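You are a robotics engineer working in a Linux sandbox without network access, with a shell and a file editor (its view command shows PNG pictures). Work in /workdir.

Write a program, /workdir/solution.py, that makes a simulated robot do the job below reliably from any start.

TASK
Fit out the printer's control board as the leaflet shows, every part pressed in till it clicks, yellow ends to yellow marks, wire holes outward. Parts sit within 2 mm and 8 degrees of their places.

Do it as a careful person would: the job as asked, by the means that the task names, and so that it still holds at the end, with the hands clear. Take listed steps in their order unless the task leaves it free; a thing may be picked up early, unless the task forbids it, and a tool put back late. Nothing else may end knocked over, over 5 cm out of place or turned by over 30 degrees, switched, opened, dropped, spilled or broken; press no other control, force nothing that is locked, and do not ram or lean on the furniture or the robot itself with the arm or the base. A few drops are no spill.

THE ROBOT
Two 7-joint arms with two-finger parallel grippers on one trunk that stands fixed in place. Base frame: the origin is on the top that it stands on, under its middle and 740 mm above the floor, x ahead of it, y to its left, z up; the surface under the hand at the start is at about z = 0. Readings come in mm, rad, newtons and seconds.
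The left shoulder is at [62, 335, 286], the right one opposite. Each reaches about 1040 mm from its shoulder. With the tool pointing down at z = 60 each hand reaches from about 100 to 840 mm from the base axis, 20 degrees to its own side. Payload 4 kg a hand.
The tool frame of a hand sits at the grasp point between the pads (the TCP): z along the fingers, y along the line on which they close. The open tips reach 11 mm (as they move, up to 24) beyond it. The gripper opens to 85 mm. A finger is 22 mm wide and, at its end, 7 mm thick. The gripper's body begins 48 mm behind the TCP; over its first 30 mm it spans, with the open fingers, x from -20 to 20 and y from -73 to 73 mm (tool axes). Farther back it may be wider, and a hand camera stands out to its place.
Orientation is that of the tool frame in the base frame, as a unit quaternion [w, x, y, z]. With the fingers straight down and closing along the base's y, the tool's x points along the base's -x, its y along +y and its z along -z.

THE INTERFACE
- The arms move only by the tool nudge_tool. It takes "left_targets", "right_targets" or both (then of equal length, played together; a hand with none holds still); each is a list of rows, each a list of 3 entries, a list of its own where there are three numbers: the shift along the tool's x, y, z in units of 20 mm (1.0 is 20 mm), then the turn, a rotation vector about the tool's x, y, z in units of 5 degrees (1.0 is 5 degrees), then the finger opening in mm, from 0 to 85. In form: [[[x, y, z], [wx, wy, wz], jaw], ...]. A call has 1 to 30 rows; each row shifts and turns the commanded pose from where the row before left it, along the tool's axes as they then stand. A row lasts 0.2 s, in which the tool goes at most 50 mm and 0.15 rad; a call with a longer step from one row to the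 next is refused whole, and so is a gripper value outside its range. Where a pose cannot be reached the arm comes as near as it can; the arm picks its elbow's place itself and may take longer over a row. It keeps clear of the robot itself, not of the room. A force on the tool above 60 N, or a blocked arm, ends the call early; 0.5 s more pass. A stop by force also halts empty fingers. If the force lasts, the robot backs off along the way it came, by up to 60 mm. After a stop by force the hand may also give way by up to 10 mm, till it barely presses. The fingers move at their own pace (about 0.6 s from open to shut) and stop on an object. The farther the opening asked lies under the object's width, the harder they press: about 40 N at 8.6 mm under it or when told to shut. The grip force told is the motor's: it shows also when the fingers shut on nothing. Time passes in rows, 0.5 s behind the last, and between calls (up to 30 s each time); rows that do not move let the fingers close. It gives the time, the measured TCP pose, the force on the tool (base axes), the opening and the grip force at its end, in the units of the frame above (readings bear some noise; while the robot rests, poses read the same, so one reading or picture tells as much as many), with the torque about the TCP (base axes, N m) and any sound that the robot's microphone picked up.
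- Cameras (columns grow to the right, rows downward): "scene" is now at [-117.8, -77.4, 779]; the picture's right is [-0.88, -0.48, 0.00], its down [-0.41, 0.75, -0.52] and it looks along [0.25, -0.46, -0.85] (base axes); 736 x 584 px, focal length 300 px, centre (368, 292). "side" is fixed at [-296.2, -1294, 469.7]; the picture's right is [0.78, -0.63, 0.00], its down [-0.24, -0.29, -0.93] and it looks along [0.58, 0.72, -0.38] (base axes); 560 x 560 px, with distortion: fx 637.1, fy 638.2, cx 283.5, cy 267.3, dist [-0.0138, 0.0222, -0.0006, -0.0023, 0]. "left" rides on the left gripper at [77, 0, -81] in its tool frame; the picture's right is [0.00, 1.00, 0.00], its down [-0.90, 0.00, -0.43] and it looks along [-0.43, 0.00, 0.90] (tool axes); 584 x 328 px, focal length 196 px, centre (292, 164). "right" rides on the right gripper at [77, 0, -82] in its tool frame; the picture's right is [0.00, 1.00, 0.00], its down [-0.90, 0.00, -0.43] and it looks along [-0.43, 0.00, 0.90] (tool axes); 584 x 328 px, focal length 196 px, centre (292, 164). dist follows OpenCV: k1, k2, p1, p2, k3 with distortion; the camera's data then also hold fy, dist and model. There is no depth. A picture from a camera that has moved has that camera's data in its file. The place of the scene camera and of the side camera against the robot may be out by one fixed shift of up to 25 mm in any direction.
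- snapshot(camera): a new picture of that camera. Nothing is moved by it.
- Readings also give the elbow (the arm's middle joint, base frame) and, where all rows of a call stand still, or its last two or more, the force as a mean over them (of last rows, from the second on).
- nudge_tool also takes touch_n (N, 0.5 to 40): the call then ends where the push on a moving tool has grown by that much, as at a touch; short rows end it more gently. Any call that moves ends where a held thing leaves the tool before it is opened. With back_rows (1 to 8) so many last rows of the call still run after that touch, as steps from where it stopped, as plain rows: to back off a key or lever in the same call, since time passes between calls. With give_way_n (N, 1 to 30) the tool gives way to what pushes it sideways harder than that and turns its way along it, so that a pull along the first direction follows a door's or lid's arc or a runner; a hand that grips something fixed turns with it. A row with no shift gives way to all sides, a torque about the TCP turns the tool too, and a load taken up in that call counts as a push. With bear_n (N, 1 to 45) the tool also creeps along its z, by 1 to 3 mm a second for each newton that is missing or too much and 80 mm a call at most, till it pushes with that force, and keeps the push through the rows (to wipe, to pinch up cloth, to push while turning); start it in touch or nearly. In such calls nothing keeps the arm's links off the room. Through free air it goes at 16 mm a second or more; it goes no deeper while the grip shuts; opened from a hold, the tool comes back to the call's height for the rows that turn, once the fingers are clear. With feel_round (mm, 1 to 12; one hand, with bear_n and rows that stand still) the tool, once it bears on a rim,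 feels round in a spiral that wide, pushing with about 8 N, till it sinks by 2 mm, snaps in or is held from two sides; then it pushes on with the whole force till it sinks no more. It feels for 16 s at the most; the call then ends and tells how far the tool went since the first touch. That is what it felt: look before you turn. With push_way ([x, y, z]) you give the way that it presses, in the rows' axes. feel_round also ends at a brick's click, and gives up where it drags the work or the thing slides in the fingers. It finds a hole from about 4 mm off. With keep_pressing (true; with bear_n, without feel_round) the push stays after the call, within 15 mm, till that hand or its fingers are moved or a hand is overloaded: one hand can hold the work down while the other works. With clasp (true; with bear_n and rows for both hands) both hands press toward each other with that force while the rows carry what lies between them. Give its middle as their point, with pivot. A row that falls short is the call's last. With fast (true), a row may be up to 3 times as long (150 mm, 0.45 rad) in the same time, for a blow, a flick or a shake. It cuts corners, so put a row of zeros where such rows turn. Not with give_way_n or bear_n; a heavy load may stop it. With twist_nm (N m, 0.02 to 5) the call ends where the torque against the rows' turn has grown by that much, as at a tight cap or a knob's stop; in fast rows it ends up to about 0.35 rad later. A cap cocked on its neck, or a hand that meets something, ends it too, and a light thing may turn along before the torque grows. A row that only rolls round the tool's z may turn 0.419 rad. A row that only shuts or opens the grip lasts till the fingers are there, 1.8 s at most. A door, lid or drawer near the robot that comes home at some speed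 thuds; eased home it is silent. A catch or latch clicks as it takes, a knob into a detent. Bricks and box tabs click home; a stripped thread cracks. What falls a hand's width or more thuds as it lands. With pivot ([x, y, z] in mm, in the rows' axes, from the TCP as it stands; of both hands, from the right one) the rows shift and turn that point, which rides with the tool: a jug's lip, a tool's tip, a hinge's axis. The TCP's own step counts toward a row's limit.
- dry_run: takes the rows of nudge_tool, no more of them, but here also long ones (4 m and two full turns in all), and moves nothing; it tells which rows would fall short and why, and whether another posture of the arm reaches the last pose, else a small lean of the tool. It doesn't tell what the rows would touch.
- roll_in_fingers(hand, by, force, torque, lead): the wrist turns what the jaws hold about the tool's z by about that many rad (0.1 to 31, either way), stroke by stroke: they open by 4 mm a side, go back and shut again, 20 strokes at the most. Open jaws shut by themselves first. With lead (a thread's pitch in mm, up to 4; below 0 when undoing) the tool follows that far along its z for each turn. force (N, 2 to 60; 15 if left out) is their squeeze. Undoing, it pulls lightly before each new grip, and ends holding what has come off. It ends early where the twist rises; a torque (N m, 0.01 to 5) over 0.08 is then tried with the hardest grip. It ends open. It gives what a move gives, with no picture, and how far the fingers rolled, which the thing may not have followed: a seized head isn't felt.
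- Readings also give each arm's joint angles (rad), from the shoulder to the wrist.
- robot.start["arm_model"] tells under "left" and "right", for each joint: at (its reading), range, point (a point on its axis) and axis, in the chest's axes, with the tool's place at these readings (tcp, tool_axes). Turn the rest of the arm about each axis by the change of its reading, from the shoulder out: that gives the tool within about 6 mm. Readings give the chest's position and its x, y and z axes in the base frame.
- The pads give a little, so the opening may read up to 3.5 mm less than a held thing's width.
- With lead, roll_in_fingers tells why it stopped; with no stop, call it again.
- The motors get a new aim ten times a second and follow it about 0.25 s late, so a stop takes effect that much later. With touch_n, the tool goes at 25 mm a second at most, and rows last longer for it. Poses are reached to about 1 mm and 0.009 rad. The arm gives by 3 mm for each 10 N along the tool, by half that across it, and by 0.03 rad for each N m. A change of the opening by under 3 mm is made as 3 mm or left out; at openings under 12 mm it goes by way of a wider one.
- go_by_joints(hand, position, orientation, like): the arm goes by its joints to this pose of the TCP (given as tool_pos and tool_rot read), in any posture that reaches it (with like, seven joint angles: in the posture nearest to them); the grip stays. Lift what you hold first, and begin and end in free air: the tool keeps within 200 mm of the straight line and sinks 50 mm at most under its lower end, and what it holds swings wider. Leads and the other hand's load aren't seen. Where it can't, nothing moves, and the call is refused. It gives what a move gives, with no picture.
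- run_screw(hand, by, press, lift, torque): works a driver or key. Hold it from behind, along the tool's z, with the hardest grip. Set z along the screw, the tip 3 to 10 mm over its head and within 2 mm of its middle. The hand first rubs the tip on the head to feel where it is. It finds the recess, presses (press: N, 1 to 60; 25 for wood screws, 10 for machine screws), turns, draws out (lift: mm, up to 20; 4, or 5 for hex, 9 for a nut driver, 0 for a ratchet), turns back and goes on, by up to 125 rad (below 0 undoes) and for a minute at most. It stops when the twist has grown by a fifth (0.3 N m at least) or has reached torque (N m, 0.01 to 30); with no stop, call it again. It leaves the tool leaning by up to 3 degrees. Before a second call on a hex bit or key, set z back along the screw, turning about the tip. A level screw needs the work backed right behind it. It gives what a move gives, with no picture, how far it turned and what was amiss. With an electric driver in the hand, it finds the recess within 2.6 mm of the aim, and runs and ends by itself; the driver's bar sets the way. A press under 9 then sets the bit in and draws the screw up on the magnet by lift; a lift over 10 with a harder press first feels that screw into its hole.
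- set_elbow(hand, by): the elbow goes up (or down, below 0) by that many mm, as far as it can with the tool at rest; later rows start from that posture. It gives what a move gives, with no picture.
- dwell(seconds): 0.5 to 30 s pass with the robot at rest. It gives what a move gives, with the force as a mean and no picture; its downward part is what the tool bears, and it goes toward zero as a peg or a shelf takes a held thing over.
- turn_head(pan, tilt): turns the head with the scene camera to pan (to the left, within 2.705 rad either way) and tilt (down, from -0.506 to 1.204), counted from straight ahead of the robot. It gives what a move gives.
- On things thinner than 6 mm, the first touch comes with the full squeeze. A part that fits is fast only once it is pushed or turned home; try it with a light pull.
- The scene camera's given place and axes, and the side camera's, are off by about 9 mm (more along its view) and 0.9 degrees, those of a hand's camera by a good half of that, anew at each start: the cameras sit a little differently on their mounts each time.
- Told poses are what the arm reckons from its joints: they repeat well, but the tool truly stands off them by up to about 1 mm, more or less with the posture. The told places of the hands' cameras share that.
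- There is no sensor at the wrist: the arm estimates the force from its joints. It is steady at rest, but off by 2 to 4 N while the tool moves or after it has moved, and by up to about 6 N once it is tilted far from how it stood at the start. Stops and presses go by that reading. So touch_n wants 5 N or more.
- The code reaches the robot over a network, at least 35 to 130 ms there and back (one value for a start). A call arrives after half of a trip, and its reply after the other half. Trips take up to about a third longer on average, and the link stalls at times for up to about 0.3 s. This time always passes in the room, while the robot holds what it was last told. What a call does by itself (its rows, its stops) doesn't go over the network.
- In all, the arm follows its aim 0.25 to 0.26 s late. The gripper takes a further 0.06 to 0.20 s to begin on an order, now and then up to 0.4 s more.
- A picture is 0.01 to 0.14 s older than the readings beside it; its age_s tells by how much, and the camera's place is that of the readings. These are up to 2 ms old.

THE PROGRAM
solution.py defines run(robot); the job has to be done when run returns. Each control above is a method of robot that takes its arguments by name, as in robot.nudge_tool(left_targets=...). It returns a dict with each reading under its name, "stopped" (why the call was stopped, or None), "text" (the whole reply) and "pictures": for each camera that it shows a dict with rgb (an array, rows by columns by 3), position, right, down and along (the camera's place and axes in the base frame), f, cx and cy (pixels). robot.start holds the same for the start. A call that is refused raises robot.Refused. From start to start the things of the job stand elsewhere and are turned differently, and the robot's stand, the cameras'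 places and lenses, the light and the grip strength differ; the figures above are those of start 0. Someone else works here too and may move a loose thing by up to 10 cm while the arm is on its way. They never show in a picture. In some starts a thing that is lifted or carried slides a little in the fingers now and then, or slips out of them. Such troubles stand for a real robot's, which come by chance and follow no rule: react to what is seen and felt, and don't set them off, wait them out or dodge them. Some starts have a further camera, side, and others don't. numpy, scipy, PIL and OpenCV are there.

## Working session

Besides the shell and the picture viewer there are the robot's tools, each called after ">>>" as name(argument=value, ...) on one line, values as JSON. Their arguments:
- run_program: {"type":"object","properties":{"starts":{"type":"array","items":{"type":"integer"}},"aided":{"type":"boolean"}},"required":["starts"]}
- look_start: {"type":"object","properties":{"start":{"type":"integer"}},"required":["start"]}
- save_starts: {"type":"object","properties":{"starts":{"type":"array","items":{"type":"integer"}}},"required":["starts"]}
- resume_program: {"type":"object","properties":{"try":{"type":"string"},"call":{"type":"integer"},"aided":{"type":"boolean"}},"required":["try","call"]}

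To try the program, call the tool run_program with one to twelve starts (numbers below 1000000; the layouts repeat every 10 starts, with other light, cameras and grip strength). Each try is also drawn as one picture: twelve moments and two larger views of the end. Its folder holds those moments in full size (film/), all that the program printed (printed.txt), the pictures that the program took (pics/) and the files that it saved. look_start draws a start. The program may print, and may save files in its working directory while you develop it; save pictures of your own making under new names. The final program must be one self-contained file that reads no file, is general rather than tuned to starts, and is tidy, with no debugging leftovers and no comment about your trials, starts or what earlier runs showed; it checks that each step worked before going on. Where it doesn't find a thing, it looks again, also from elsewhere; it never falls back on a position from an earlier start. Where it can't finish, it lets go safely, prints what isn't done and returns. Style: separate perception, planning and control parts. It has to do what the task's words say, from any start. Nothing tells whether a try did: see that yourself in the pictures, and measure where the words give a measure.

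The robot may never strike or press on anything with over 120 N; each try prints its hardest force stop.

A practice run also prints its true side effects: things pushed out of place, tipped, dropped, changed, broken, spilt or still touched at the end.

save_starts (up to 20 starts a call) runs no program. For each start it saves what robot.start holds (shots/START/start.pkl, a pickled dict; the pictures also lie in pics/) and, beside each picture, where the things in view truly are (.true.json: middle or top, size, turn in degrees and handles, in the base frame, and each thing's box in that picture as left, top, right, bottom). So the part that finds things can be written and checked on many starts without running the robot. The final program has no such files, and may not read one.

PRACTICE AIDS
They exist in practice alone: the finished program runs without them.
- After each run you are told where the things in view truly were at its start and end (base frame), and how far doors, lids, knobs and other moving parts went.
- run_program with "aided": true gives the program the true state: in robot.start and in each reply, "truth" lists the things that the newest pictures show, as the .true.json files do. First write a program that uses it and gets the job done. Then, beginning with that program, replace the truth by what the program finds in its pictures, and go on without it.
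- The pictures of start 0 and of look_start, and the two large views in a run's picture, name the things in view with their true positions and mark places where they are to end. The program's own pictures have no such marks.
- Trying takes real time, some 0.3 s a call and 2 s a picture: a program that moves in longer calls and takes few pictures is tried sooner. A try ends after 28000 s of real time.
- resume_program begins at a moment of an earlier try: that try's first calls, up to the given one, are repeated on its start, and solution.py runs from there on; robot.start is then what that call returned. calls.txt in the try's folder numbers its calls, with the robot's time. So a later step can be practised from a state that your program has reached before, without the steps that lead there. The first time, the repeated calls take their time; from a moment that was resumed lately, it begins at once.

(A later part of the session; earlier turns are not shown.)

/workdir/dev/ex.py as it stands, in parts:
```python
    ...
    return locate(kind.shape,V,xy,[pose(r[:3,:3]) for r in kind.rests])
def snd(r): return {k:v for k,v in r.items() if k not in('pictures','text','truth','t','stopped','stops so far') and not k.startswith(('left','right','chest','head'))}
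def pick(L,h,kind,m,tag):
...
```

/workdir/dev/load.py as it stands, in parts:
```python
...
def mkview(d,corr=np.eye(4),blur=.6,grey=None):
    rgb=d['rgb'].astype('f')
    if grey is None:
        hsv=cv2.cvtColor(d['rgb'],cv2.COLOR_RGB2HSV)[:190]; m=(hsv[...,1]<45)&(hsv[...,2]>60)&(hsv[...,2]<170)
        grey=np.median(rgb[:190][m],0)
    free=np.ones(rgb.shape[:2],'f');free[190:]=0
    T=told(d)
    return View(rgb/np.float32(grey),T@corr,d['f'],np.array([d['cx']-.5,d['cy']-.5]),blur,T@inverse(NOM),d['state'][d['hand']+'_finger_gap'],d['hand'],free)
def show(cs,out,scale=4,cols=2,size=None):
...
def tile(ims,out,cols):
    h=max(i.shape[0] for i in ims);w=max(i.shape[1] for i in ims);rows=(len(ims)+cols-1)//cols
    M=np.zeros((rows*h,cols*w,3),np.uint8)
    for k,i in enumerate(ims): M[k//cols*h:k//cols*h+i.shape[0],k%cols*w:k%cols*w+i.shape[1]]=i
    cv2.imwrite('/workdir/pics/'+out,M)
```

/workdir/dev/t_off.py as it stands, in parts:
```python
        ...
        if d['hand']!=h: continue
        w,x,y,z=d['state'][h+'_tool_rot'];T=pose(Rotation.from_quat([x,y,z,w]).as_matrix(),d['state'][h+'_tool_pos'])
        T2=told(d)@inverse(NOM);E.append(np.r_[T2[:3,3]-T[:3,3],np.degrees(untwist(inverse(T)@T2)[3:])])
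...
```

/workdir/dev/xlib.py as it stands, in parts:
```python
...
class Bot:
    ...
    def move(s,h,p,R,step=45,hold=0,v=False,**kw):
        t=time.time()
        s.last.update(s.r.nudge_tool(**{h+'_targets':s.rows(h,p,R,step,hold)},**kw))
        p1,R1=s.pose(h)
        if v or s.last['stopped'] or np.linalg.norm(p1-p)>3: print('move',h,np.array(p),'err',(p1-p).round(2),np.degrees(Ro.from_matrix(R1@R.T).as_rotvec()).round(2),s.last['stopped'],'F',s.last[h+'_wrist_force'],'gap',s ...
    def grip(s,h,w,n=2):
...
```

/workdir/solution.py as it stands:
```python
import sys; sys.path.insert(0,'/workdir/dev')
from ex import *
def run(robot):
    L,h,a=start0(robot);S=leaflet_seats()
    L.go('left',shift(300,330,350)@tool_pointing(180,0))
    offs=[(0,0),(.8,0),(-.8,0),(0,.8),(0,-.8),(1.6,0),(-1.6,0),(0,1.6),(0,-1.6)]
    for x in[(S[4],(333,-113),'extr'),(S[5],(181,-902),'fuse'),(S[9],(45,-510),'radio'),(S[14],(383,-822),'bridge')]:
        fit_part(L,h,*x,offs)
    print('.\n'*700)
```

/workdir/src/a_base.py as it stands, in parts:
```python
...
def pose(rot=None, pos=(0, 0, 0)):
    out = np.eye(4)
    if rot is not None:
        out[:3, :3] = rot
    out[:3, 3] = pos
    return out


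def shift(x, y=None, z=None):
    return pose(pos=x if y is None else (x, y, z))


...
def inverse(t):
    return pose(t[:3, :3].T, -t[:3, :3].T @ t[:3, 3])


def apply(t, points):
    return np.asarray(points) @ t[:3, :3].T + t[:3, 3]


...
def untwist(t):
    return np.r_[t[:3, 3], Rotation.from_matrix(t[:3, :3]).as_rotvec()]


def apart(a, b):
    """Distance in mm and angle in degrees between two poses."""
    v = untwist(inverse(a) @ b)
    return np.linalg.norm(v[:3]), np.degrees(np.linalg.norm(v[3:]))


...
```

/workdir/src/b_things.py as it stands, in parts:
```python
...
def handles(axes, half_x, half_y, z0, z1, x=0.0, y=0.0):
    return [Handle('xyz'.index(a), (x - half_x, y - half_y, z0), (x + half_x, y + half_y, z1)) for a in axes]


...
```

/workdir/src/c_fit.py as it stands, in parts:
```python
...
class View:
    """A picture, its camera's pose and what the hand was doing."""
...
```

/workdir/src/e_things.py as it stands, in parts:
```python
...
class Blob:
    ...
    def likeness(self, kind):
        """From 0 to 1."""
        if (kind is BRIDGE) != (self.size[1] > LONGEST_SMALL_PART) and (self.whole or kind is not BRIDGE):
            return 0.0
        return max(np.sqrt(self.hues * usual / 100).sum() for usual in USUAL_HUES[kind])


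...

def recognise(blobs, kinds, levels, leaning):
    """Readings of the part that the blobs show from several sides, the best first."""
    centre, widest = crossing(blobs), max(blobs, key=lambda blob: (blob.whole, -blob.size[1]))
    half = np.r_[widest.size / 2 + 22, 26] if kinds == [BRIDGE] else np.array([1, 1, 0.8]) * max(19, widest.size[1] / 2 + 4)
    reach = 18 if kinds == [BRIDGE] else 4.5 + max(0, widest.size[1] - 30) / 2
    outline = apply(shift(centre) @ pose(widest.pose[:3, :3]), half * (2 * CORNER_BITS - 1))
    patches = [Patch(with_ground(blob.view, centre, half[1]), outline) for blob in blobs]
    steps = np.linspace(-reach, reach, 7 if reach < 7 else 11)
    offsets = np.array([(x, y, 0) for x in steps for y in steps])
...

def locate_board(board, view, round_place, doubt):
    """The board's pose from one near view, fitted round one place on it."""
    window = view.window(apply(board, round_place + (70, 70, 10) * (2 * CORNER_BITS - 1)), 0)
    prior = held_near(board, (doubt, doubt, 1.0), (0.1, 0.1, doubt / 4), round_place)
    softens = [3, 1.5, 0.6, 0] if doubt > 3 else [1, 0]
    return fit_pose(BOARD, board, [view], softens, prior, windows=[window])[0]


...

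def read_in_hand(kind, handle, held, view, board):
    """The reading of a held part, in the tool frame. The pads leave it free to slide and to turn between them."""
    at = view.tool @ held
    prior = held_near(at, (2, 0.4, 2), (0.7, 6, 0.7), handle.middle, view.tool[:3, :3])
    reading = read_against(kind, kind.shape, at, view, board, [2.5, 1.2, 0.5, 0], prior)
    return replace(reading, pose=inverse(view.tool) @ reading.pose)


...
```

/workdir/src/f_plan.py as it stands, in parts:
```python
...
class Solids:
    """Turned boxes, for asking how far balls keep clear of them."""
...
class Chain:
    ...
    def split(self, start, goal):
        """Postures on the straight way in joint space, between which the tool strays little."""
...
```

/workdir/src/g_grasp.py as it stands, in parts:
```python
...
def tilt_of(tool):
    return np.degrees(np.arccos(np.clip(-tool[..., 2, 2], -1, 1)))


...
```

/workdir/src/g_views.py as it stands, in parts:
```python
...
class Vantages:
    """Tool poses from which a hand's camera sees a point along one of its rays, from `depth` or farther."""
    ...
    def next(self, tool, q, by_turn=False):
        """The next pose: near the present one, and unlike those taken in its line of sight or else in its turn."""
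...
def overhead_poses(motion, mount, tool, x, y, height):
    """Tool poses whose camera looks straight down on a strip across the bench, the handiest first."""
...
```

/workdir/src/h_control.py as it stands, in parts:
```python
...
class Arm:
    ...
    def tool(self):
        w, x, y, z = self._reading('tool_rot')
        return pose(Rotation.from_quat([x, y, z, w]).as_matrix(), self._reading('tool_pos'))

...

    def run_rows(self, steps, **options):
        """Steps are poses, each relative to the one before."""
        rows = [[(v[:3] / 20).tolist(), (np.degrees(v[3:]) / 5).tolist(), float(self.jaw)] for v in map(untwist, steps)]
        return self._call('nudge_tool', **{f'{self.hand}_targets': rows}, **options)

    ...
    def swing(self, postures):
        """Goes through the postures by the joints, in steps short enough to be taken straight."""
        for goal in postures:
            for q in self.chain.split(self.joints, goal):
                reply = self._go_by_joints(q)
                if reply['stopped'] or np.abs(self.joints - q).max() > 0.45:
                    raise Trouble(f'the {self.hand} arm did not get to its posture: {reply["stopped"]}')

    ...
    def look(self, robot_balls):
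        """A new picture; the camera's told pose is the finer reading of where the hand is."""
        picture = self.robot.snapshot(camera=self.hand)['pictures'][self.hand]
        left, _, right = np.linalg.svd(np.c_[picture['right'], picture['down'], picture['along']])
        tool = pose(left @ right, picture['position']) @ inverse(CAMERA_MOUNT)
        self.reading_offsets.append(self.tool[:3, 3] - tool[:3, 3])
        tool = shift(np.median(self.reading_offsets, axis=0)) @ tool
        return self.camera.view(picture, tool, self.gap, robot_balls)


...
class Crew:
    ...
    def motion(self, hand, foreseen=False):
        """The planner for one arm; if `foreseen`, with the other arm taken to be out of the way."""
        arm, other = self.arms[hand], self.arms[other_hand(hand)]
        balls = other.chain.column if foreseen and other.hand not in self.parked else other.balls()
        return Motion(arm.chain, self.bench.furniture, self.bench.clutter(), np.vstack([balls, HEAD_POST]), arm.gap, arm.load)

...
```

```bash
        in_board = inverse(self.bench.board) @ self.move.end
        self._lift()
        self._go(self._tool_for(self.move.end, travel + 25))
        view, board = self._aim(self.bench.board, 4)
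        self._check_hold(view, board)
        arm.line(self._tool_for(board @ in_board, travel + 5), 8, touch_n=10)
        view, board = self._aim(board, 1)
        self._check_hold(view, board)
        goal = board @ in_board
        for x, y in ((0, 0), (1.5, 0), (-1.5, 0), (0, 1.5), (0, -1.5)):
            arm.settle_at(self._tool_for(goal @ shift(x, y, 0), travel + 3), 0.35)
            reply = arm.press(-EZ, PRESS_FORCE, feel_round=3)
            height = (inverse(goal) @ arm.tool @ self.held)[2, 3]
            if not clicked(reply) and height < travel - 2:
                reply = arm.press(-EZ, PRESS_FORCE + 8)
            if clicked(reply):
                break
            arm.line(shift(0, 0, travel + 4 - height) @ arm.tool, 4)
        else:
            arm.line(shift(0, 0, 20) @ arm.tool, 8)
            raise Trouble(f'the {self.kind.name} did not click in')
        self.part.pose, self.part.seat, self.move.seat.filled = self.move.end, self.move.seat, True
        self.bench.parts.append(self.part)
        self._release(RELEASE_OPENING)
        read_in_seat(self.kind, goal, without(self._look(), self.bench.seated_outlines(self.part)), board)


# ======================================================================================
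# The job
# ======================================================================================

class Job:
    """Fills the board's seats in the leaflet's order."""

    def __init__(self, robot):
        self.bench = Bench(UNSEEN_FURNITURE)
        self.crew = Crew(robot, self.bench)
        self.scout = Scout(self.crew, self.bench, robot.start['pictures']['scene'])
        self.seats = leaflet_seats()

    def work(self):
        self.scout.survey()
        for _, seats in itertools.groupby(self.seats, key=lambda seat: seat.step):
            seats = list(seats)
            for seat in seats * 2:
                self._fill(seat)

    def _fill(self, seat):
        for _ in range(6):
            if seat.filled:
                return
            try:
                self._next_move(seat)
            except NotFound as trouble:
                print(f'{seat.label}: {trouble}')
                return
            except Trouble as trouble:
                print(f'{seat.label}: {trouble}')

    def _planner(self, part, seat):
        motions = {hand: self.crew.motion(hand, True) for hand in HANDS}
        costs = {hand: 1.2 * (hand != self.scout.main) + 1.0 * (not arm.camera.calibrated) for hand, arm in self.crew.arms.items()}
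        return MovePlanner(self.bench, motions, costs, part, seat)

    def _next_move(self, seat):
        part = self.scout.find(seat.kind)
        move = self._planner(part, seat).next_move()
        if move is None:
            part, move = self._make_room(part)
        try:
            Handling(self.crew, self.scout, part, move).carry_out()
        except Trouble:
            part.failures.append(move)
            raise

    def _make_room(self, part):
        """A neighbour that may be in the way of a part, and the move that takes it aside."""
        def gap(other):
            return other.solids().clearance(np.r_[part.centre, 0], 999)[()]
        for other in sorted((p for p in self.bench.loose() if p is not part and gap(p) < 110), key=gap):
            if other.kind is None:
                self.scout.inspect(other)
                raise Trouble(f'the {part.kind.name} is hemmed in')
            move = self._planner(other, next(seat for seat in self.seats if seat.kind is other.kind)).move_aside()
            if move:
                return other, move
        name = part.kind.name
        part.forget()
        raise Trouble(f'no grasp was found for the {name}')

    def finish(self):
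        """Takes both hands clear and tells what is left undone."""
        for hand, arm in self.crew.arms.items():
            with contextlib.suppress(Trouble):
                self.crew.park(hand)
        undone = [f'{seat.label} ({seat.kind.name})' for seat in self.seats if not seat.filled]
        print('Not fitted: ' + ', '.join(undone) if undone else 'All parts are fitted.')


def run(robot):
    job = Job(robot)
    try:
        job.work()
    except Trouble as trouble:
        print(f'Stopped: {trouble}')
    finally:
        job.finish()
E
python3 - <<'E'
def sub(f,a,b):
    s=open(f).read();assert a in s,(f,a);open(f,'w').write(s.replace(a,b,1))
sub('/workdir/src/h_control.py','class Dropped(Trouble)','class NotFound(Trouble):\n    """A part was looked for in vain."""\n\n\nclass Dropped(Trouble)')
sub('/workdir/src/e_things.py','    def likeness(self, kind):','    def share_in(self, mask):\n        return mask[self.pixels[:, 1], self.pixels[:, 0]].mean()\n\n    def likeness(self, kind):')
E
cd /workdir; python3 -c "
import json,glob
f=sorted(glob.glob('shots/0/pics/*.true.json'))[0];print(f);print(json.dumps(json.load(open(f)))[:900])"; ls runs/015*/ | head -20; ls runs/015*/pics | head -4
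```

```text
shots/0/pics/000_left.true.json
{"time_s": 0.0, "things": [{"name": "stepper driver", "centre": [417.0, -192.0, 7.0], "size": [15.0, 20.0, 22.0], "yaw": 49.0, "tilt": 100, "foot_top_z": [-2.0, 17.0], "box": [202, 83, 217, 94]}, {"name": "stepper driver", "centre": [424.0, -365.0, 7.0], "size": [15.0, 20.0, 22.0], "yaw": 24.0, "tilt": 100, "foot_top_z": [-2.0, 17.0], "box": [121, 85, 138, 97]}, {"name": "stepper driver", "centre": [408.0, -408.0, 11.0], "size": [15.0, 20.0, 22.0], "yaw": 83.0, "tilt": 180, "foot_top_z": [0.0, 22.0], "box": [96, 77, 113, 89]}, {"name": "stepper driver", "centre": [322.0, -328.0, 11.0], "size": [15.0, 20.0, 22.0], "yaw": 50.0, "tilt": 180, "foot_top_z": [0.0, 22.0], "box": [119, 26, 136, 42]}, {"name": "extruder driver", "centre": [333.0, -113.0, 7.0], "size": [15.0, 20.0, 22.0], "yaw": -85.0, "tilt": 100, "foot_top_z": [-2.0, 17.0], "box": [236, 35, 249, 49]}, {"name": "blade fuse", "cen
bridge.pkl
calls.txt
film
film.png
fuse.pkl
mycalls.txt
pics
printed.txt
radio.pkl
solution.py
v001.pkl
v002.pkl
v003.pkl
v004.pkl
v005.pkl
v006.pkl
v007.pkl
v008.pkl
v009.pkl
v010.pkl
000_left.json
000_left.png
000_right.json
000_right.png
```

```bash
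cd /workdir && cat > build.sh <<'E'
#!/bin/bash
# build.sh [dev]
cd /workdir; cat src/*.py > solution.py
if [ "$1" = dev ]; then echo -e "\n\nexec(open('/workdir/dev/hook.py').read())" >> solution.py; fi
python3 -m py_compile solution.py && wc -l solution.py
E
chmod +x build.sh
cat > dev/store.py <<'E'
import pickle,weakref,io,os
_RGB={}
def _named():
    N={}
    for k in KINDS:
        N[id(k)]=('kind',k.name);N[id(k.shape)]=('shape',k.name);N[id(k.body)]=('body',k.name)
        for i,h in enumerate(k.handles): N[id(h)]=('handle',k.name,i)
    return N
class _P(pickle.Pickler):
    N=_named()
    def persistent_id(s,o):
        if id(o) in s.N: return s.N[id(o)]
        if isinstance(o,View):
            e=_RGB.get(id(o.rgb))
            if e and e[1]() is o.rgb:
                return ('view',e[0],o.camera,o.blur,np.packbits(o.free>0))
        if isinstance(o,(Part,Bench,Seat,Move,Grasp,Solids,Blob,Reading,Motion,Chain,TopMap)): 
            return None
    def reducer_override(s,o):
        if isinstance(o,type) and o.__name__ in globals() and globals()[o.__name__] is o and o.__name__ not in('Rotation',): return (eval,('__import__("load").'+o.__name__,))
        return NotImplemented
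def dump(name,o):
    with open(name,'wb') as f: _P(f).dump(o)
def getview(d,n):
    m=pickle.load(open(f'{d}/v{n:03d}.pkl','rb'));g=m.pop('grey');tr=m.pop('truth');tag=m.pop('tag')
    m['rgb']=np.float32(cv2.imdecode(m['rgb'],1))/np.float32(g);m['free']=np.unpackbits(m['free'])[:328*584].reshape(328,584).astype('f')
    v=View(**m);v.n=n;v.truth=tr;v.tag=tag;return v
def undump(name):
    d=os.path.dirname(name);K={k.name:k for k in KINDS}
    class U(pickle.Unpickler):
        def persistent_load(s,p):
            if p[0]=='view':
                v=getview(d,p[1]);v.camera,v.blur=p[2:4];v.free=np.unpackbits(p[4])[:328*584].reshape(328,584).astype('f');return v
            k=K[p[1]];return k if p[0]=='kind' else k.handles[p[2]] if p[0]=='handle' else getattr(k,p[0])
    return U(open(name,'rb')).load()
E
cat > dev/hook.py <<'E'
import time,sys,traceback,builtins,resource
exec(open('/workdir/dev/store.py').read())
np.set_printoptions(precision=1,suppress=True,linewidth=200)
_F=open('log.txt','w');_T0=time.time();_S={'v':0,'d':0,'calls':0,'truth':None,'t':0}
DEG=np.r_[1,1,1,57.3,57.3,57.3]
def L(*a): builtins.print(*a,file=_F,flush=True)
def print(*a): builtins.print(*a,flush=True);L('!!!',*a)
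def D(name,o):
    _S['d']+=1;n=f'd{_S["d"]:03d}_{name}';dump(n+'.pkl',o);return n
def _vn(v):
    e=_RGB.get(id(v.rgb));return e[0] if e else -1
def _who():
    f=sys._getframe(2);o=[]
    while f and len(o)<2:
        n=f.f_code.co_name
        if n not in('g','look','_look','run_rows','follow','line','_call','w','_go_by_joints','_travel','go','_go'): o.append(n)
        f=f.f_back
    return '<'.join(o)
def _truth(p):
    if not _S['truth']: return ''
    t=min(_S['truth'],key=lambda t:np.linalg.norm(np.array(t['centre'])-p));return f"TRUE {t['name']} d{np.array(t['centre'])-p} yaw{t.get('yaw')} tilt{t.get('tilt')}"
class _Robot:
    def __init__(s,r): s.r=r;s.start=r.start;s.Refused=r.Refused
    def __getattr__(s,name):
        def g(**kw):
            _S['calls']+=1
            try: r=getattr(s.r,name)(**kw)
            except s.r.Refused as e: L('    REFUSED',name,str(e)[:200]);raise
            if name=='snapshot': _S['truth']=r.get('truth');_S['pic']=r['pictures'][kw['camera']]['rgb'];return r
            h=kw.get('hand') or ('left' if 'left_targets' in kw else 'right');rows=kw.get(h+'_targets',[]);_S['t']=r['t']
            opt={k:v for k,v in kw.items() if k in('touch_n','bear_n','feel_round')}
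            odd={k:v for k,v in r.items() if k not in('pictures','text','truth','t','stopped','stops so far') and not k.startswith(('left','right','chest','head'))}
            L(f'    #{_S["calls"]} {r["t"]:.0f} {name[:2]}{len(rows) or ""} {h[0]}',np.array(r[h+'_tool_pos']),'F',np.array(r[h+'_wrist_force']),'g',r[h+'_finger_gap'],opt or '',r['stopped'] or '',odd or '',_who())
            return r
        return g
def wrap(owner,name,after):
    f=owner[name] if isinstance(owner,dict) else getattr(owner,name)
    def w(*a,**k):
        t=time.process_time();r=f(*a,**k);after(r,time.process_time()-t,*a,**k);return r
    if isinstance(owner,dict): owner[name]=w
    else: setattr(owner,name,w)
def _look(v,t,arm,balls):
    _S['v']+=1;_RGB[id(v.rgb)]=(_S['v'],weakref.ref(v.rgb));tag=_who()
    pickle.dump({**v.__dict__,'rgb':cv2.imencode('.png',_S['pic'])[1],'grey':arm.camera.grey,'free':np.packbits(v.free>0),'truth':_S['truth'],'tag':tag},open(f'v{_S["v"]:03d}.pkl','wb'))
    L(f'   view {_S["v"]} {tag}')
wrap(Arm,'look',_look)
G=globals()
wrap(G,'calibrate',lambda r,t,*a:L('  CAL',D('cal',(a,r)),untwist(inverse(CAMERA_MOUNT)@r[0])*DEG,'board',untwist(r[1])*DEG,r[2],f'{t:.1f}s'))
def _rec(R,t,blobs,kinds,levels,leaning):
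    c=apply(R[0].pose,R[0].kind.middle)
    L('  REC',D('rec',((blobs,kinds,levels,leaning),R)),[_vn(b.view) for b in blobs],'lean'*leaning,c,'up',R[0].pose[2,:3],[(r.kind.name[:8],round(float(r.explained),2),round(r.cost)) for r in R],f'{t:.1f}s',_truth(c))
wrap(G,'recognise',_rec)
def _con(r,t,kind,at,v):
    c=apply(r.pose,kind.middle);L('  CONF',D('conf',((kind,at,v),r)),_vn(v),c-apply(at,kind.middle),f'{apart(at,r.pose)[1]:.1f}deg expl {r.explained:.2f}',_truth(c))
wrap(G,'confirm',_con)
def _hand(r,t,kind,handle,held,v,board):
    d=np.r_[apply(r.pose,kind.middle)-apply(held,kind.middle),untwist(r.pose@inverse(held))[3:]]*DEG
    L('  HAND',D('hand',((kind,handle,held,v,board),r)),_vn(v),d,f'expl {r.explained:.2f} {t:.1f}s',_truth(apply(v.tool@held,kind.middle)))
wrap(G,'read_in_hand',_hand)
def _seat(r,t,kind,goal,v,board):
    L('  SEAT',D('seat',((kind,goal,v,board),r)),_vn(v),untwist(inverse(goal)@r.pose)*DEG,f'expl {r.explained:.2f}',_truth(apply(goal,kind.middle)))
wrap(G,'read_in_seat',_seat)
wrap(G,'locate_board',lambda r,t,b,v,p,d:L('  BOARD',D('board',((b,v,p,d),r)),_vn(v),untwist(inverse(b@shift(p))@r@shift(p))*DEG,f'{t:.1f}s'))
def _mv(m,t,P):
    n=D('plan',(P.bench,P.motions,P.hand_costs,P.part,P.seat,m))
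    if m is None: return L(' MOVE none',n,P.kind.name,P.part.centre,f'{t:.1f}s')
    L(' MOVE',n,P.seat.label,P.kind.name,P.part.centre,m.hand,f'h{P.kind.handles.index(m.grasp.handle)} tilt {tilt_of(m.start@m.grasp.tool):.0f}>{tilt_of(m.end@m.grasp.tool):.0f} cost {m.cost:.1f}',np.array(m.grasp.margins),'SEAT' if m.seat else m.end[:2,3],f'{t:.1f}s','pad',apply(inverse(m.grasp.tool),m.grasp.handle.middle))
wrap(MovePlanner,'next_move',_mv);wrap(MovePlanner,'move_aside',_mv)
def _plan(r,t,m,tool,q,goal):
    if r is None: L('  NOWAY',D('way',(m,tool,q,goal)),f'{t:.1f}s')
wrap(Motion,'plan',_plan)
def _sur(r,t,s):
    L(' SURVEY',D('sur',(s.bench,s.top)),[h[:2,3] for h in s.bench.holders])
    for p in s.bench.parts: k=max(p.likeness,key=p.likeness.get);L('     ',p.centre,p.size,k.name,round(p.likeness[k],2))
wrap(Scout,'survey',_sur)
wrap(Scout,'lose',lambda r,t,s,p:L('  LOST',p.centre))
_press=Arm.press
def press(s,*a,**k):
    t0=s.tool;r=_press(s,*a,**k);L('  PRESS',s.tool[:3,3]-t0[:3,3],f'{apart(t0,s.tool)[1]:.1f}deg',r.get('heard'),r['stopped']);return r
Arm.press=press
if os.path.exists('/workdir/dev/extra.py'): exec(open('/workdir/dev/extra.py').read())
_run=run
def run(robot):
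    try: _run(_Robot(robot))
    except Exception: print(traceback.format_exc()[-900:])
    print(f'real {time.time()-_T0:.0f}s cpu {time.process_time():.0f}s sim {_S["t"]:.0f}s views {_S["v"]} calls {_S["calls"]} mem {resource.getrusage(0).ru_maxrss//1024}')
E
cat >> dev/load.py <<'E'
exec(open('/workdir/dev/store.py').read())
DEG=np.r_[1,1,1,57.3,57.3,57.3]
def pic(v): return (np.clip(v.rgb/2.2,0,1)**.8*255).astype('u1')[...,::-1]
def rundir(r): 
    a=str(r).split('.');return glob.glob(f'/workdir/runs/{int(a[0]):03d}_start'+(a[1] if a[1:] else '*'))[0]
def dd(r,n): return undump(glob.glob(f'{rundir(r)}/d{int(n):03d}_*.pkl')[0])
E
cat > dev/vi.py <<'E'
# vi.py run[.start] idx,idx,... cols scale [x0 y0 x1 y1]
from load import *
import sys
run,idx,cols,sc=sys.argv[1:5];c=list(map(int,sys.argv[5:9]));ims=[]
for i in idx.split(','):
    v=getview(rundir(run),int(i));im=pic(v)
    if c: im=im[c[1]:c[3],c[0]:c[2]]
    im=cv2.resize(im,None,fx=float(sc),fy=float(sc),interpolation=cv2.INTER_CUBIC);cv2.putText(im,f'{i} {v.tag[:14]}',(3,14),0,.45,(0,255,255),1);ims.append(im)
tile(ims,'m.png',int(cols))
E
cat > dev/extra.py <<'E'
_seats=leaflet_seats
def leaflet_seats():
    S=_seats();return [S[i] for i in (0,5)]
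E
./build.sh dev
# offline smoke test of the vantage planner
cd dev; python3 - <<'E'
from load import *
st=pickle.load(open('/workdir/shots/0/start.pkl','rb'))
class R: start=st;Refused=KeyError
j=Job(R());print(j.scout.middle,j.scout.main)
m=j.crew.motion('right',True);a=j.crew.arms['right']
for y in range(-900,400,200):
    t=time.time();p=next(overhead_poses(m,CAMERA_MOUNT,a.tool,240,y,330),None);print(y,None if p is None else (p@CAMERA_MOUNT)[:3,3],round(time.time()-t,2))
for tgt,dep,rays,bt in(((245,-480,25),175,WIDE_RAYS,True),((300,-300,9),105,NEAR_RAYS,False),((-16,-365,9),105,NEAR_RAYS,False),((45,-510,9),105,NEAR_RAYS,False)):
    m.furniture=Solids();t=time.time();V=Vantages(m,CAMERA_MOUNT,Solids(),np.array(tgt,float),dep,rays);tool=a.tool;print(tgt,round(time.time()-t,2))
    for i in range(5):
        n=V.next(tool,a.joints,bt);c=n@CAMERA_MOUNT;print('  ',np.round(apart(n,tool)),c[:3,3]-tgt,apply(inverse(c),tgt),round(tilt_of(n)));tool=n
E
```

```text
2571 solution.py
-497.5718108203263 right
-900 [ 240. -790.  330.] 0.01
-700 [ 240. -590.  330.] 0.01
-500 [ 240. -390.  330.] 0.01
-300 [ 240. -190.  330.] 0.01
-100 [240.  10. 330.] 0.01
100 [240. -10. 330.] 0.01
300 [240. 190. 330.] 0.01
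(245, -480, 25) 0.02
   [348.   0.] [-20.06   0.   184.32] [  0.   -61.25 175.  ] 0
   [61. 92.] [  0.   -81.89 166.35] [  0.   -61.25 175.  ] 20
   [26. 90.] [ 81.89   0.   166.35] [  0.   -61.25 175.  ] 20
   [61. 92.] [  0.    20.06 184.32] [  0.   -61.25 175.  ] 0
   [121.  74.] [-100.59  -58.08  144.52] [  0.   -61.25 175.  ] 45
(300, -300, 9) 0.08
   [558.   0.] [ 10.3    0.   127.68] [  0.   -64.27 110.81] 0
   [100.   0.] [-32.28  90.4  127.68] [-90.4  -25.83 129.14] 0
   [181.   0.] [-32.28 -90.4  127.68] [ 90.4  -25.83 129.14] 0
   [68. 92.] [81.36 66.61 98.05] [-81.36 -23.25 116.23] 20
   [88. 60.] [ 98.37 -37.16  98.05] [-81.36 -23.25 116.23] 20
(-16, -365, 9) 0.03
   [469.  65.] [-78.35 -80.98 154.78] [108.34 -30.96 154.78] 26
   [190.  36.] [128.19 -95.65 160.4 ] [-128.19  -36.63  183.13] 45
   [284.  63.] [-80.98  78.35 154.78] [108.34 -30.96 154.78] 26
   [217.   0.] [  27.36 -109.3   154.78] [-108.34  -30.96  154.78] 26
   [149.  30.] [-46.43   0.   154.78] [  0.   -46.43 154.78] 26
(45, -510, 9) 0.04
   [315.  20.] [-66.61 -81.36  98.05] [ 81.36 -23.25 116.23] 20
   [88. 60.] [ 37.16 -98.37  98.05] [ 81.36 -23.25 116.23] 20
   [116. 150.] [ -0.   -10.3  127.68] [  0.   -64.27 110.81] 0
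   [56. 30.] [ 94.43 -17.24 127.68] [-90.4  -25.83 129.14] 0
   [221.  39.] [-80.98  78.35 154.78] [108.34 -30.96 154.78] 26
```

>>> run_program(starts=[0,3], aided=true)

```text
start 0: the program ran to its end; ended at 381 s after 190 calls; force stops 0; side effects: none; picture: runs/016_start0/film.png
truly, at the start (base frame, mm): stepper driver middle [417.0, -192.0, 7.0], turned 49.0 degrees; stepper driver middle [424.0, -365.0, 7.0], turned 24.0 degrees; stepper driver middle [408.0, -408.0, 11.0], turned 83.0 degrees; stepper driver middle [322.0, -328.0, 11.0], turned 50.0 degrees; extruder driver middle [333.0, -113.0, 7.0], turned -85.0 degrees; blade fuse middle [375.0, -690.0, 3.0], turned 108.0 degrees; blade fuse middle [358.0, -499.0, 3.0], turned -17.0 degrees; blade fuse middle [181.0, -902.0, 3.0], turned -89.0 degrees; wide terminal block middle [367.0, -305.0, 7.0], turned -101.0 degrees; wide terminal block middle [89.0, -889.0, 7.0], turned 110.0 degrees; narrow terminal block middle [114.0, -608.0, 6.0], turned 147.0 degrees; narrow terminal block middle [346.0, -608.0, 6.0], turned 30.0 degrees; plug-in relay middle [92.0, -133.0, 8.0], turned -164.0 degrees; radio module middle [45.0, -510.0, 8.0], turned 140.0 degrees; fan bridge middle [383.0, -822.0, 16.0], turned -95.0 degrees; parts holder middle [220.0, -720.0, 7.0], turned -90.0 degrees
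truly, at the end (base frame, mm): stepper driver middle [417.0, -192.0, 7.0], turned 49.0 degrees; stepper driver middle [281.0, -420.0, 40.0], turned -90.0 degrees; stepper driver middle [75.0, -692.0, 7.0], turned 154.0 degrees; stepper driver middle [322.0, -328.0, 11.0], turned 50.0 degrees; extruder driver middle [333.0, -113.0, 7.0], turned -85.0 degrees; blade fuse middle [375.0, -690.0, 3.0], turned 108.0 degrees; blade fuse middle [358.0, -499.0, 3.0], turned -17.0 degrees; blade fuse middle [241.0, -450.0, 38.0], turned -90.0 degrees; wide terminal block middle [367.0, -305.0, 7.0], turned -101.0 degrees; wide terminal block middle [89.0, -889.0, 7.0], turned 110.0 degrees; narrow terminal block middle [114.0, -608.0, 6.0], turned 147.0 degrees; narrow terminal block middle [346.0, -608.0, 6.0], turned 30.0 degrees; plug-in relay middle [92.0, -133.0, 8.0], turned -164.0 degrees; radio module middle [45.0, -510.0, 8.0], turned 140.0 degrees; fan bridge middle [383.0, -822.0, 16.0], turned -95.0 degrees; parts holder middle [220.0, -720.0, 7.0], turned -90.0 degrees
All parts are fitted.
real 320s cpu 50s sim 381s views 44 calls 190 mem 280

start 3: the program ran to its end; ended at 391 s after 186 calls; force stops 0; side effects: none; picture: runs/016_start3/film.png
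truly, at the start (base frame, mm): stepper driver middle [65.0, -97.0, 7.0], turned 60.0 degrees; stepper driver middle [399.0, -196.0, 7.0], turned 65.0 degrees; stepper driver middle [349.0, -132.0, 11.0], turned 84.0 degrees; stepper driver middle [78.0, -144.0, 11.0], turned 159.0 degrees; extruder driver middle [100.0, 106.0, 7.0], turned -18.0 degrees; blade fuse middle [361.0, -349.0, 3.0], turned 127.0 degrees; blade fuse middle [337.0, -35.0, 3.0], turned 133.0 degrees; wide terminal block middle [222.0, -58.0, 10.0], turned 151.0 degrees; wide terminal block middle [299.0, -343.0, 7.0], turned -35.0 degrees; narrow terminal block middle [387.0, 7.0, 6.0], turned -88.0 degrees; narrow terminal block middle [354.0, -287.0, 6.0], turned -6.0 degrees; plug-in relay middle [106.0, -208.0, 8.0], turned 90.0 degrees; radio module middle [62.0, -198.0, 8.0], turned -70.0 degrees; fan bridge middle [319.0, -482.0, 16.0], turned 89.0 degrees; leaflet middle [538.0, -89.0, 133.0], turned -85.0 degrees; thing middle [524.0, -620.0, 83.0], turned 90.0 degrees
truly, at the end (base frame, mm): stepper driver middle [65.0, -97.0, 7.0], turned 60.0 degrees; stepper driver middle [281.0, -120.0, 40.0], turned -90.0 degrees; stepper driver middle [349.0, -132.0, 11.0], turned 84.0 degrees; stepper driver middle [78.0, -144.0, 11.0], turned 159.0 degrees; extruder driver middle [100.0, 106.0, 7.0], turned -18.0 degrees; blade fuse middle [361.0, -349.0, 3.0], turned 127.0 degrees; blade fuse middle [337.0, -35.0, 3.0], turned 133.0 degrees; blade fuse middle [241.0, -150.0, 38.0], turned 90.0 degrees; wide terminal block middle [222.0, -58.0, 10.0], turned 151.0 degrees; wide terminal block middle [299.0, -343.0, 7.0], turned -35.0 degrees; narrow terminal block middle [387.0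, 7.0, 6.0], turned -88.0 degrees; narrow terminal block middle [354.0, -287.0, 6.0], turned -6.0 degrees; plug-in relay middle [106.0, -208.0, 8.0], turned 90.0 degrees; radio module middle [62.0, -198.0, 8.0], turned -70.0 degrees; fan bridge middle [319.0, -482.0, 16.0], turned 89.0 degrees; broken fan middle [305.0, 600.0, 8.0], turned -102.0 degrees
All parts are fitted.
real 309s cpu 39s sim 391s views 38 calls 186 mem 317
```

```bash
cd /workdir && grep -v '^    #\|^   view' runs/016_start0/log.txt | cut -c1-230; grep -A3 -B3 'PRESS' runs/016_start0/log.txt | cut -c1-260
```

```text
  CAL d001_cal [ 0.3  0.5 -6.5  0.4 -0.2 -0.5] board [ 245.  -479.8   25.2    0.2    0.1    0. ] 0.45 6.4s
  CAL d002_cal [ 0.3  0.6 -6.9  0.4 -0.1 -0.1] board [ 245.6 -480.4   25.4   -0.     0.    -0.2] 0.45 5.4s
 SURVEY d003_sur [array([ 220.7, -720.8]), array([ 220.3, -239.3])]
      [ 182.7 -898.1    9. ] [16.8 20.1] 20 A fuse 0.96
      [  90.7 -889.9    9. ] [26.  28.6] wide terminal block 0.98
      [ 116.4 -608.3    9. ] [16.6 21.3] narrow terminal block 0.98
      [ 394.2 -798.8    9. ] [ 52.4 131.7] fan bridge 0.98
      [ 373.4 -690.2    9. ] [21.2 21.2] 10 A fuse 0.96
      [ 346.2 -610.5    9. ] [15.4 23.3] narrow terminal block 0.98
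      [  46.6 -509.     9. ] [24.9 25.1] radio module 0.93
      [ 354.9 -496.4    9. ] [19.7 20.2] 15 A fuse 0.99
      [ 424.1 -365.1    9. ] [21.8 29.1] stepper driver 0.92
      [ 324.3 -325.9    9. ] [ 8.8 17.2] stepper driver 0.87
      [ 408.6 -413.6    9. ] [ 5.1 15.1] stepper driver 0.87
      [ 364.9 -305.3    9. ] [28.2 28.6] wide terminal block 0.98
      [ 416.4 -192.6    9. ] [22.5 25.9] stepper driver 0.88
      [ 332.9 -107.7    9. ] [15.2 20.2] 20 A fuse 0.95
      [  92.4 -134.3    9. ] [15.9 19. ] relay 0.98
  REC d004_rec [12, 13, 14]  [ 424.4 -365.4    6.3] up [ 0.   1.  -0.2] [('stepper ', 0.7, 10575), ('stepper ', 0.58, 11780), ('stepper ', 0.61, 14016)] 3.0s TRUE stepper driver d[-0.4  0.4  0.7] yaw24.0 tilt100
  REC d005_rec [12, 13, 14]  [ 408.1 -408.4   10.3] up [-0.  0. -1.] [('stepper ', 0.79, 4024), ('extruder', 0.71, 4498), ('stepper ', 0.72, 4594)] 2.2s TRUE stepper driver d[-0.1  0.4  0.7] yaw83.0 tilt180
 MOVE d006_plan X stepper driver [ 424.4 -365.4    6.3] right h2 tilt 8>8 cost 9.7 [2.7 3.8] [ 407.5 -544.5] 2.7s pad [ 0.2  0.  20.7]
  CONF d007_conf 15 [-0.1 -0.1  0.1] 0.7deg expl 0.73 TRUE stepper driver d[-0.2  0.5  0.7] yaw24.0 tilt100
  CONF d008_conf 16 [-0.1 -0.1  0. ] 0.4deg expl 0.62 TRUE stepper driver d[-0.1  0.5  0.6] yaw24.0 tilt100
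  HAND d009_hand 17 [-1.4 -0.1  2.1  0.3 -0.4 -1.8] expl 0.55 0.1s TRUE stepper driver d[-0.1  0.1  1.1] yaw21.0 tilt100
  HAND d010_hand 18 [-0.8 -0.2  1.1  0.4 -4.2 -1.8] expl 0.24 0.1s TRUE stepper driver d[-0.5  0.2  1.8] yaw45.0 tilt100
  CONF d011_conf 19 [-0.9 -1.  -0.1] 1.7deg expl 0.77 TRUE stepper driver d[ 0.8  0.8 -0.2] yaw47.0 tilt100
 MOVE d012_plan X stepper driver [ 408.1 -408.4   10.3] right h2 tilt 12>68 cost 9.6 [4.  2.3] [  72.9 -692. ] 1.7s pad [-5.   0.  21.1]
  CONF d013_conf 20 [-0.3 -0.6 -0.5] 0.4deg expl 0.80 TRUE stepper driver d[0.2 1.  1.3] yaw83.0 tilt180
  CONF d014_conf 21 [-0.1 -0.6 -0.5] 0.4deg expl 0.71 TRUE stepper driver d[0.2 1.7 1.8] yaw83.0 tilt180
  HAND d015_hand 22 [-1.3  0.1  1.8 -1.3  0.3  0.6] expl 0.68 0.0s TRUE stepper driver d[-0.1  1.9  1.4] yaw83.0 tilt179
  HAND d016_hand 23 [ 1.8 -0.1 -2.9 -0.7  2.6 -0.2] expl -0.15 0.1s TRUE stepper driver d[ 1.6 -0.1  1.6] yaw-178.0 tilt100
  CONF d017_conf 24 [ 2.6  0.7 -0.3] 4.4deg expl -0.04 TRUE stepper driver d[ 4.  -0.2 -0. ] yaw154.0 tilt100
 MOVE d018_plan X stepper driver [ 403.2 -549.8    7.2] right h0 tilt 52>48 cost 4.5 [4.  3.1] SEAT 0.9s pad [-4.2  0.  27.7]
  CONF d019_conf 25 [1.  0.9 0.1] 0.1deg expl 0.35 TRUE stepper driver d[-0.2 -0.1 -0.3] yaw47.0 tilt100
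  CONF d020_conf 26 [-0.1 -0.5  0.1] 2.0deg expl 0.32 TRUE stepper driver d[-0.1  0.4 -0.5] yaw47.0 tilt100
  HAND d021_hand 27 [-0.7 -0.5  2.3  0.3  2.4 -0.6] expl -0.37 0.1s TRUE stepper driver d[-0.3  0.6  0.3] yaw51.0 tilt100
    REFUSED go_by_joints it found no way there; nothing moved
  BOARD d022_board 28 [-0.1  0.   0.1  0.1 -0.2  0. ] 0.3s
  HAND d023_hand 28 [-0.2 -0.4  1.3  0.  -2.1 -0.4] expl 0.54 0.1s TRUE stepper driver d[-0.9 -0.5  0.5] yaw-91.0 tilt2
  BOARD d024_board 29 [-0.4 -0.5 -0.1 -0.1  0.  -0. ] 0.2s
  HAND d025_hand 29 [ 3.6  0.3 -0.9 -0.1 11.7  0.8] expl 0.54 0.1s TRUE stepper driver d[-0.5  0.2  0.4] yaw-91.0 tilt2
  PRESS [ -0.2   2.9 -10. ] 2.5deg snap stopped in row 4 (right hand): it sank and bears again, or is held from two sides; the commanded pose is now the measured one
  SEAT d026_seat 30 [ 0.3  0.1 -0.1 -1.4 -0.7 -0.4] expl 0.70 TRUE stepper driver d[-0.2  1.   1.2] yaw-90.0 tilt0
  REC d027_rec [31, 33] lean [ 295.6 -395.2   16.4] up [ 0.3 -0.2 -0.9] [('extruder', 0.14, 8361), ('extruder', 0.07, 8555), ('extruder', 0.06, 8573)] 4.8s TRUE stepper driver d[-14.6 -24.8  23.6] yaw-90.0 tilt0
  REC d028_rec [31, 33, 34, 35] lean [ 295.4 -394.8   16.9] up [ 0.2 -0.3 -0.9] [('extruder', 0.14, 17333), ('extruder', 0.09, 17637), ('extruder', 0.08, 17683)] 7.6s TRUE stepper driver d[-14.4 -25.2  23.1] yaw-90.0 tilt0
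  REC d029_rec [36, 37, 38]  [ 181.4 -902.6    2.1] up [-0.   1.   0.1] [('20 A fus', 0.69, 2896), ('20 A fus', 0.61, 3634), ('20 A fus', 0.38, 6252)] 2.0s TRUE blade fuse d[-0.4  0.6  0.9] yaw-89.0 tilt87
 MOVE d030_plan 20A 20 A fuse [ 181.4 -902.6    2.1] right h0 tilt 55>32 cost 4.4 [2.  3.1] SEAT 0.8s pad [-9.   0.  24.4]
  CONF d031_conf 39 [-0.3 -0.4  0.1] 0.6deg expl 0.72 TRUE blade fuse d[-0.1  1.   0.8] yaw-89.0 tilt87
  CONF d032_conf 40 [ 0.4 -0.7 -0.3] 0.6deg expl 0.66 TRUE blade fuse d[-0.5  1.7  1.2] yaw-89.0 tilt87
  HAND d033_hand 41 [-0.9 -0.2  0.5  0.2  3.7 -0.3] expl 0.39 0.0s TRUE blade fuse d[-0.2  1.7  0.4] yaw-98.0 tilt87
  BOARD d034_board 42 [-0.2  0.1 -0.4 -0.1 -0.   0. ] 0.2s
  HAND d035_hand 42 [-4.9  0.2  4.4 -0.6 -5.8  0.8] expl -0.35 0.1s TRUE blade fuse d[-0.1  0.2  2. ] yaw-90.0 tilt1
  BOARD d036_board 43 [-0.2  0.   0.2 -0.   0.  -0.1] 0.2s
  HAND d037_hand 43 [ -9.1  -0.1   1.1   0.2 -33.4  -0.2] expl -0.48 0.1s TRUE blade fuse d[-0.1 -0.6  1.6] yaw-90.0 tilt1
  PRESS [-0.1 -1.9 -7. ] 1.2deg None None
  PRESS [ 0.8  0.9 -6.6] 1.5deg snap None
  SEAT d038_seat 44 [-0.6 -0.2  0.3 -6.1 -0.7  0.4] expl 0.09 TRUE blade fuse d[-0.1  0.2  0.7] yaw-90.0 tilt1
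!!! All parts are fitted.
!!! real 320s cpu 50s sim 381s views 44 calls 190 mem 280
  HAND d025_hand 29 [ 3.6  0.3 -0.9 -0.1 11.7  0.8] expl 0.54 0.1s TRUE stepper driver d[-0.5  0.2  0.4] yaw-91.0 tilt2
    #125 251 nu1 r [ 283.3 -397.3   68.3] F [-2.7 -1.2  0.1] g 13.3    settle_at<_insert
    #126 257 nu4 r [ 283.1 -394.4   58.3] F [-2.2 -2.7  1.6] g 12.9 {'bear_n': 32.0, 'feel_round': 3} stopped in row 4 (right hand): it sank and bears again, or is held from two sides; the commanded pose is now the measured one {'the right tool went since the 
  PRESS [ -0.2   2.9 -10. ] 2.5deg snap stopped in row 4 (right hand): it sank and bears again, or is held from two sides; the commanded pose is now the measured one
    #127 258 nu2 r [ 283.  -394.4   58.3] F [-2.1 -1.4  0.3] g 18.9    open_to<_release
    #128 260 nu5 r [ 282.5 -369.8   82.5] F [-2.  -1.2 -0.3] g 18.9    _release<_insert
   view 30 _insert<carry_out
--
    #182 354 nu1 r [ 240.5 -470.9   65.6] F [-0.5  0.   1.6] g 19.2    settle_at<_insert
    #183 355 nu1 r [ 241.5 -470.5   65.7] F [-0.2  0.1  0.8] g 19.2    settle_at<_insert
    #184 372 nu4 r [ 241.4 -472.4   58.7] F [-7.1 -5.3  9.4] g 19.2 {'bear_n': 32.0, 'feel_round': 3}  {'the right tool went since the first touch': [-0.1, -2.0, -2.1]} press<press
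  PRESS [-0.1 -1.9 -7. ] 1.2deg None None
    #185 374 nu4 r [ 242.2 -471.5   52.1] F [-5.7 -4.3 33.8] g 18.9 {'bear_n': 40.0}  {'heard': 'snap'} press<press
  PRESS [ 0.8  0.9 -6.6] 1.5deg snap None
    #186 375 nu2 r [ 241.9 -471.8   51.9] F [-2.   0.7  2. ] g 25.2    open_to<_release
    #187 377 nu5 r [ 243.8 -487.8   71.1] F [-0.9  1.  -0.2] g 24.8    _release<_insert
   view 44 _insert<carry_out
```

```bash
cd /workdir/dev && python3 vi.py 16.0 16,17,18,23,26,27,28,29,40,41,42,43 6 1.5 227 110 357 260 && cp ../pics/m.png ../pics/m2.png && python3 vi.py 16.0 31,33 2 1 0 0 584 230; grep 'since the' ../runs/016_start*/log.txt | sed 's/.*row 4//' | cut -c1-260; grep -v '^    #\|^   view\|^      ' ../runs/016_start3/log.txt | cut -c1-180 | grep -v 'CONF\|HAND'
```

```text
 (right hand)': 'it sank and bears again, or is held from two sides; the commanded pose is now the measured one'} press<press
../runs/016_start0/log.txt:    #184 372 nu4 r [ 241.4 -472.4   58.7] F [-7.1 -5.3  9.4] g 19.2 {'bear_n': 32.0, 'feel_round': 3}  {'the right tool went since the first touch': [-0.1, -2.0, -2.1]} press<press
 (right hand)': 'it sank and bears again, or is held from two sides; the commanded pose is now the measured one'} press<press
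 (right hand)': 'it sank and bears again, or is held from two sides; the commanded pose is now the measured one'} press<press
  CAL d001_cal [ 5.1  2.4  1.3 -0.3 -0.1 -0.4] board [ 244.8 -180.6   25.8    0.1    0.3    0.3] 0.8 5.5s
  CAL d002_cal [ 5.1  2.4  1.2 -0.3 -0.1 -0.4] board [ 244.8 -180.6   25.8    0.1    0.3    0.3] 0.8 5.7s
 SURVEY d003_sur [array([ 219.3, -421.6]), array([219.8,  58.5])]
  REC d004_rec [12, 13]  [ 399.4 -196.5    6.3] up [ 0.   1.  -0.2] [('stepper ', 0.76, 5653), ('stepper ', 0.67, 6306), ('stepper ', 0.73, 7227)] 2.0s TRUE stepper driver d[-0.4  
  REC d005_rec [12, 13, 15, 16]  [ 399.3 -196.5    6.5] up [-0.   1.  -0.2] [('stepper ', 0.71, 9513), ('stepper ', 0.61, 11163), ('stepper ', 0.62, 14082)] 3.9s TRUE stepper drive
 MOVE d006_plan X stepper driver [ 399.3 -196.5    6.5] right h0 tilt 61>40 cost 4.8 [2.2 4. ] SEAT 2.8s pad [-4.6  0.  26.9]
    REFUSED go_by_joints it found no way there; nothing moved
  BOARD d010_board 20 [ 1.2 -0.5  0.9  0.1 -0.  -0.2] 0.4s
  BOARD d012_board 21 [ 0.1 -0.1 -0.7 -0.   0.1 -0.1] 0.3s
  PRESS [ -0.2   0.3 -12. ] 3.6deg snap stopped in row 4 (right hand): it sank and bears again, or is held from two sides; the commanded pose is now the measured one
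  SEAT d014_seat 22 [-0.3  0.1  0.7 -1.5 -0.1 -0.3] expl 0.84 TRUE stepper driver d[-0.8  1.   0.6] yaw-90.0 tilt0
  REC d015_rec [25, 23]  [  74.4 -421.2    1.5] up [-0.   1.   0.1] [('20 A fus', 0.67, 987), ('20 A fus', 0.63, 1471), ('extruder', 0.44, 1734)] 1.1s TRUE blade fuse d[ 0.6 -0.8  
  REC d016_rec [25, 26, 23, 27]  [  74.8 -421.3    2.1] up [-0.   1.   0.1] [('20 A fus', 0.65, 1935), ('20 A fus', 0.65, 2638), ('20 A fus', 0.3, 3846)] 1.9s TRUE blade fuse d[ 0.
 MOVE d017_plan 20A 20 A fuse [  74.8 -421.3    2.1] right h0 tilt 50>49 cost 13.7 [2.  2.2] [331.2  79.1] 1.1s pad [-10.6  -0.   22.4]
 MOVE d023_plan 20A 20 A fuse [331.   75.    2.1] right h0 tilt 55>32 cost 5.2 [1.5 2.3] SEAT 0.5s pad [-7.   0.  26.4]
  BOARD d027_board 36 [ 1.  -0.3  0.1  0.1  0.  -0.2] 0.5s
  BOARD d029_board 37 [ 0.1  0.3 -0.3 -0.  -0.   0. ] 0.4s
  PRESS [  0.3   2.6 -13.9] 8.1deg snap stopped in row 4 (right hand): it sank and bears again, or is held from two sides; the commanded pose is now the measured one
  SEAT d031_seat 38 [-0.9  0.3  0.7  1.  -0.8 -0.4] expl 0.50 TRUE blade fuse d[-0.8  0.6  0.2] yaw90.0 tilt1
!!! All parts are fitted.
!!! real 309s cpu 39s sim 391s views 38 calls 186 mem 317
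```

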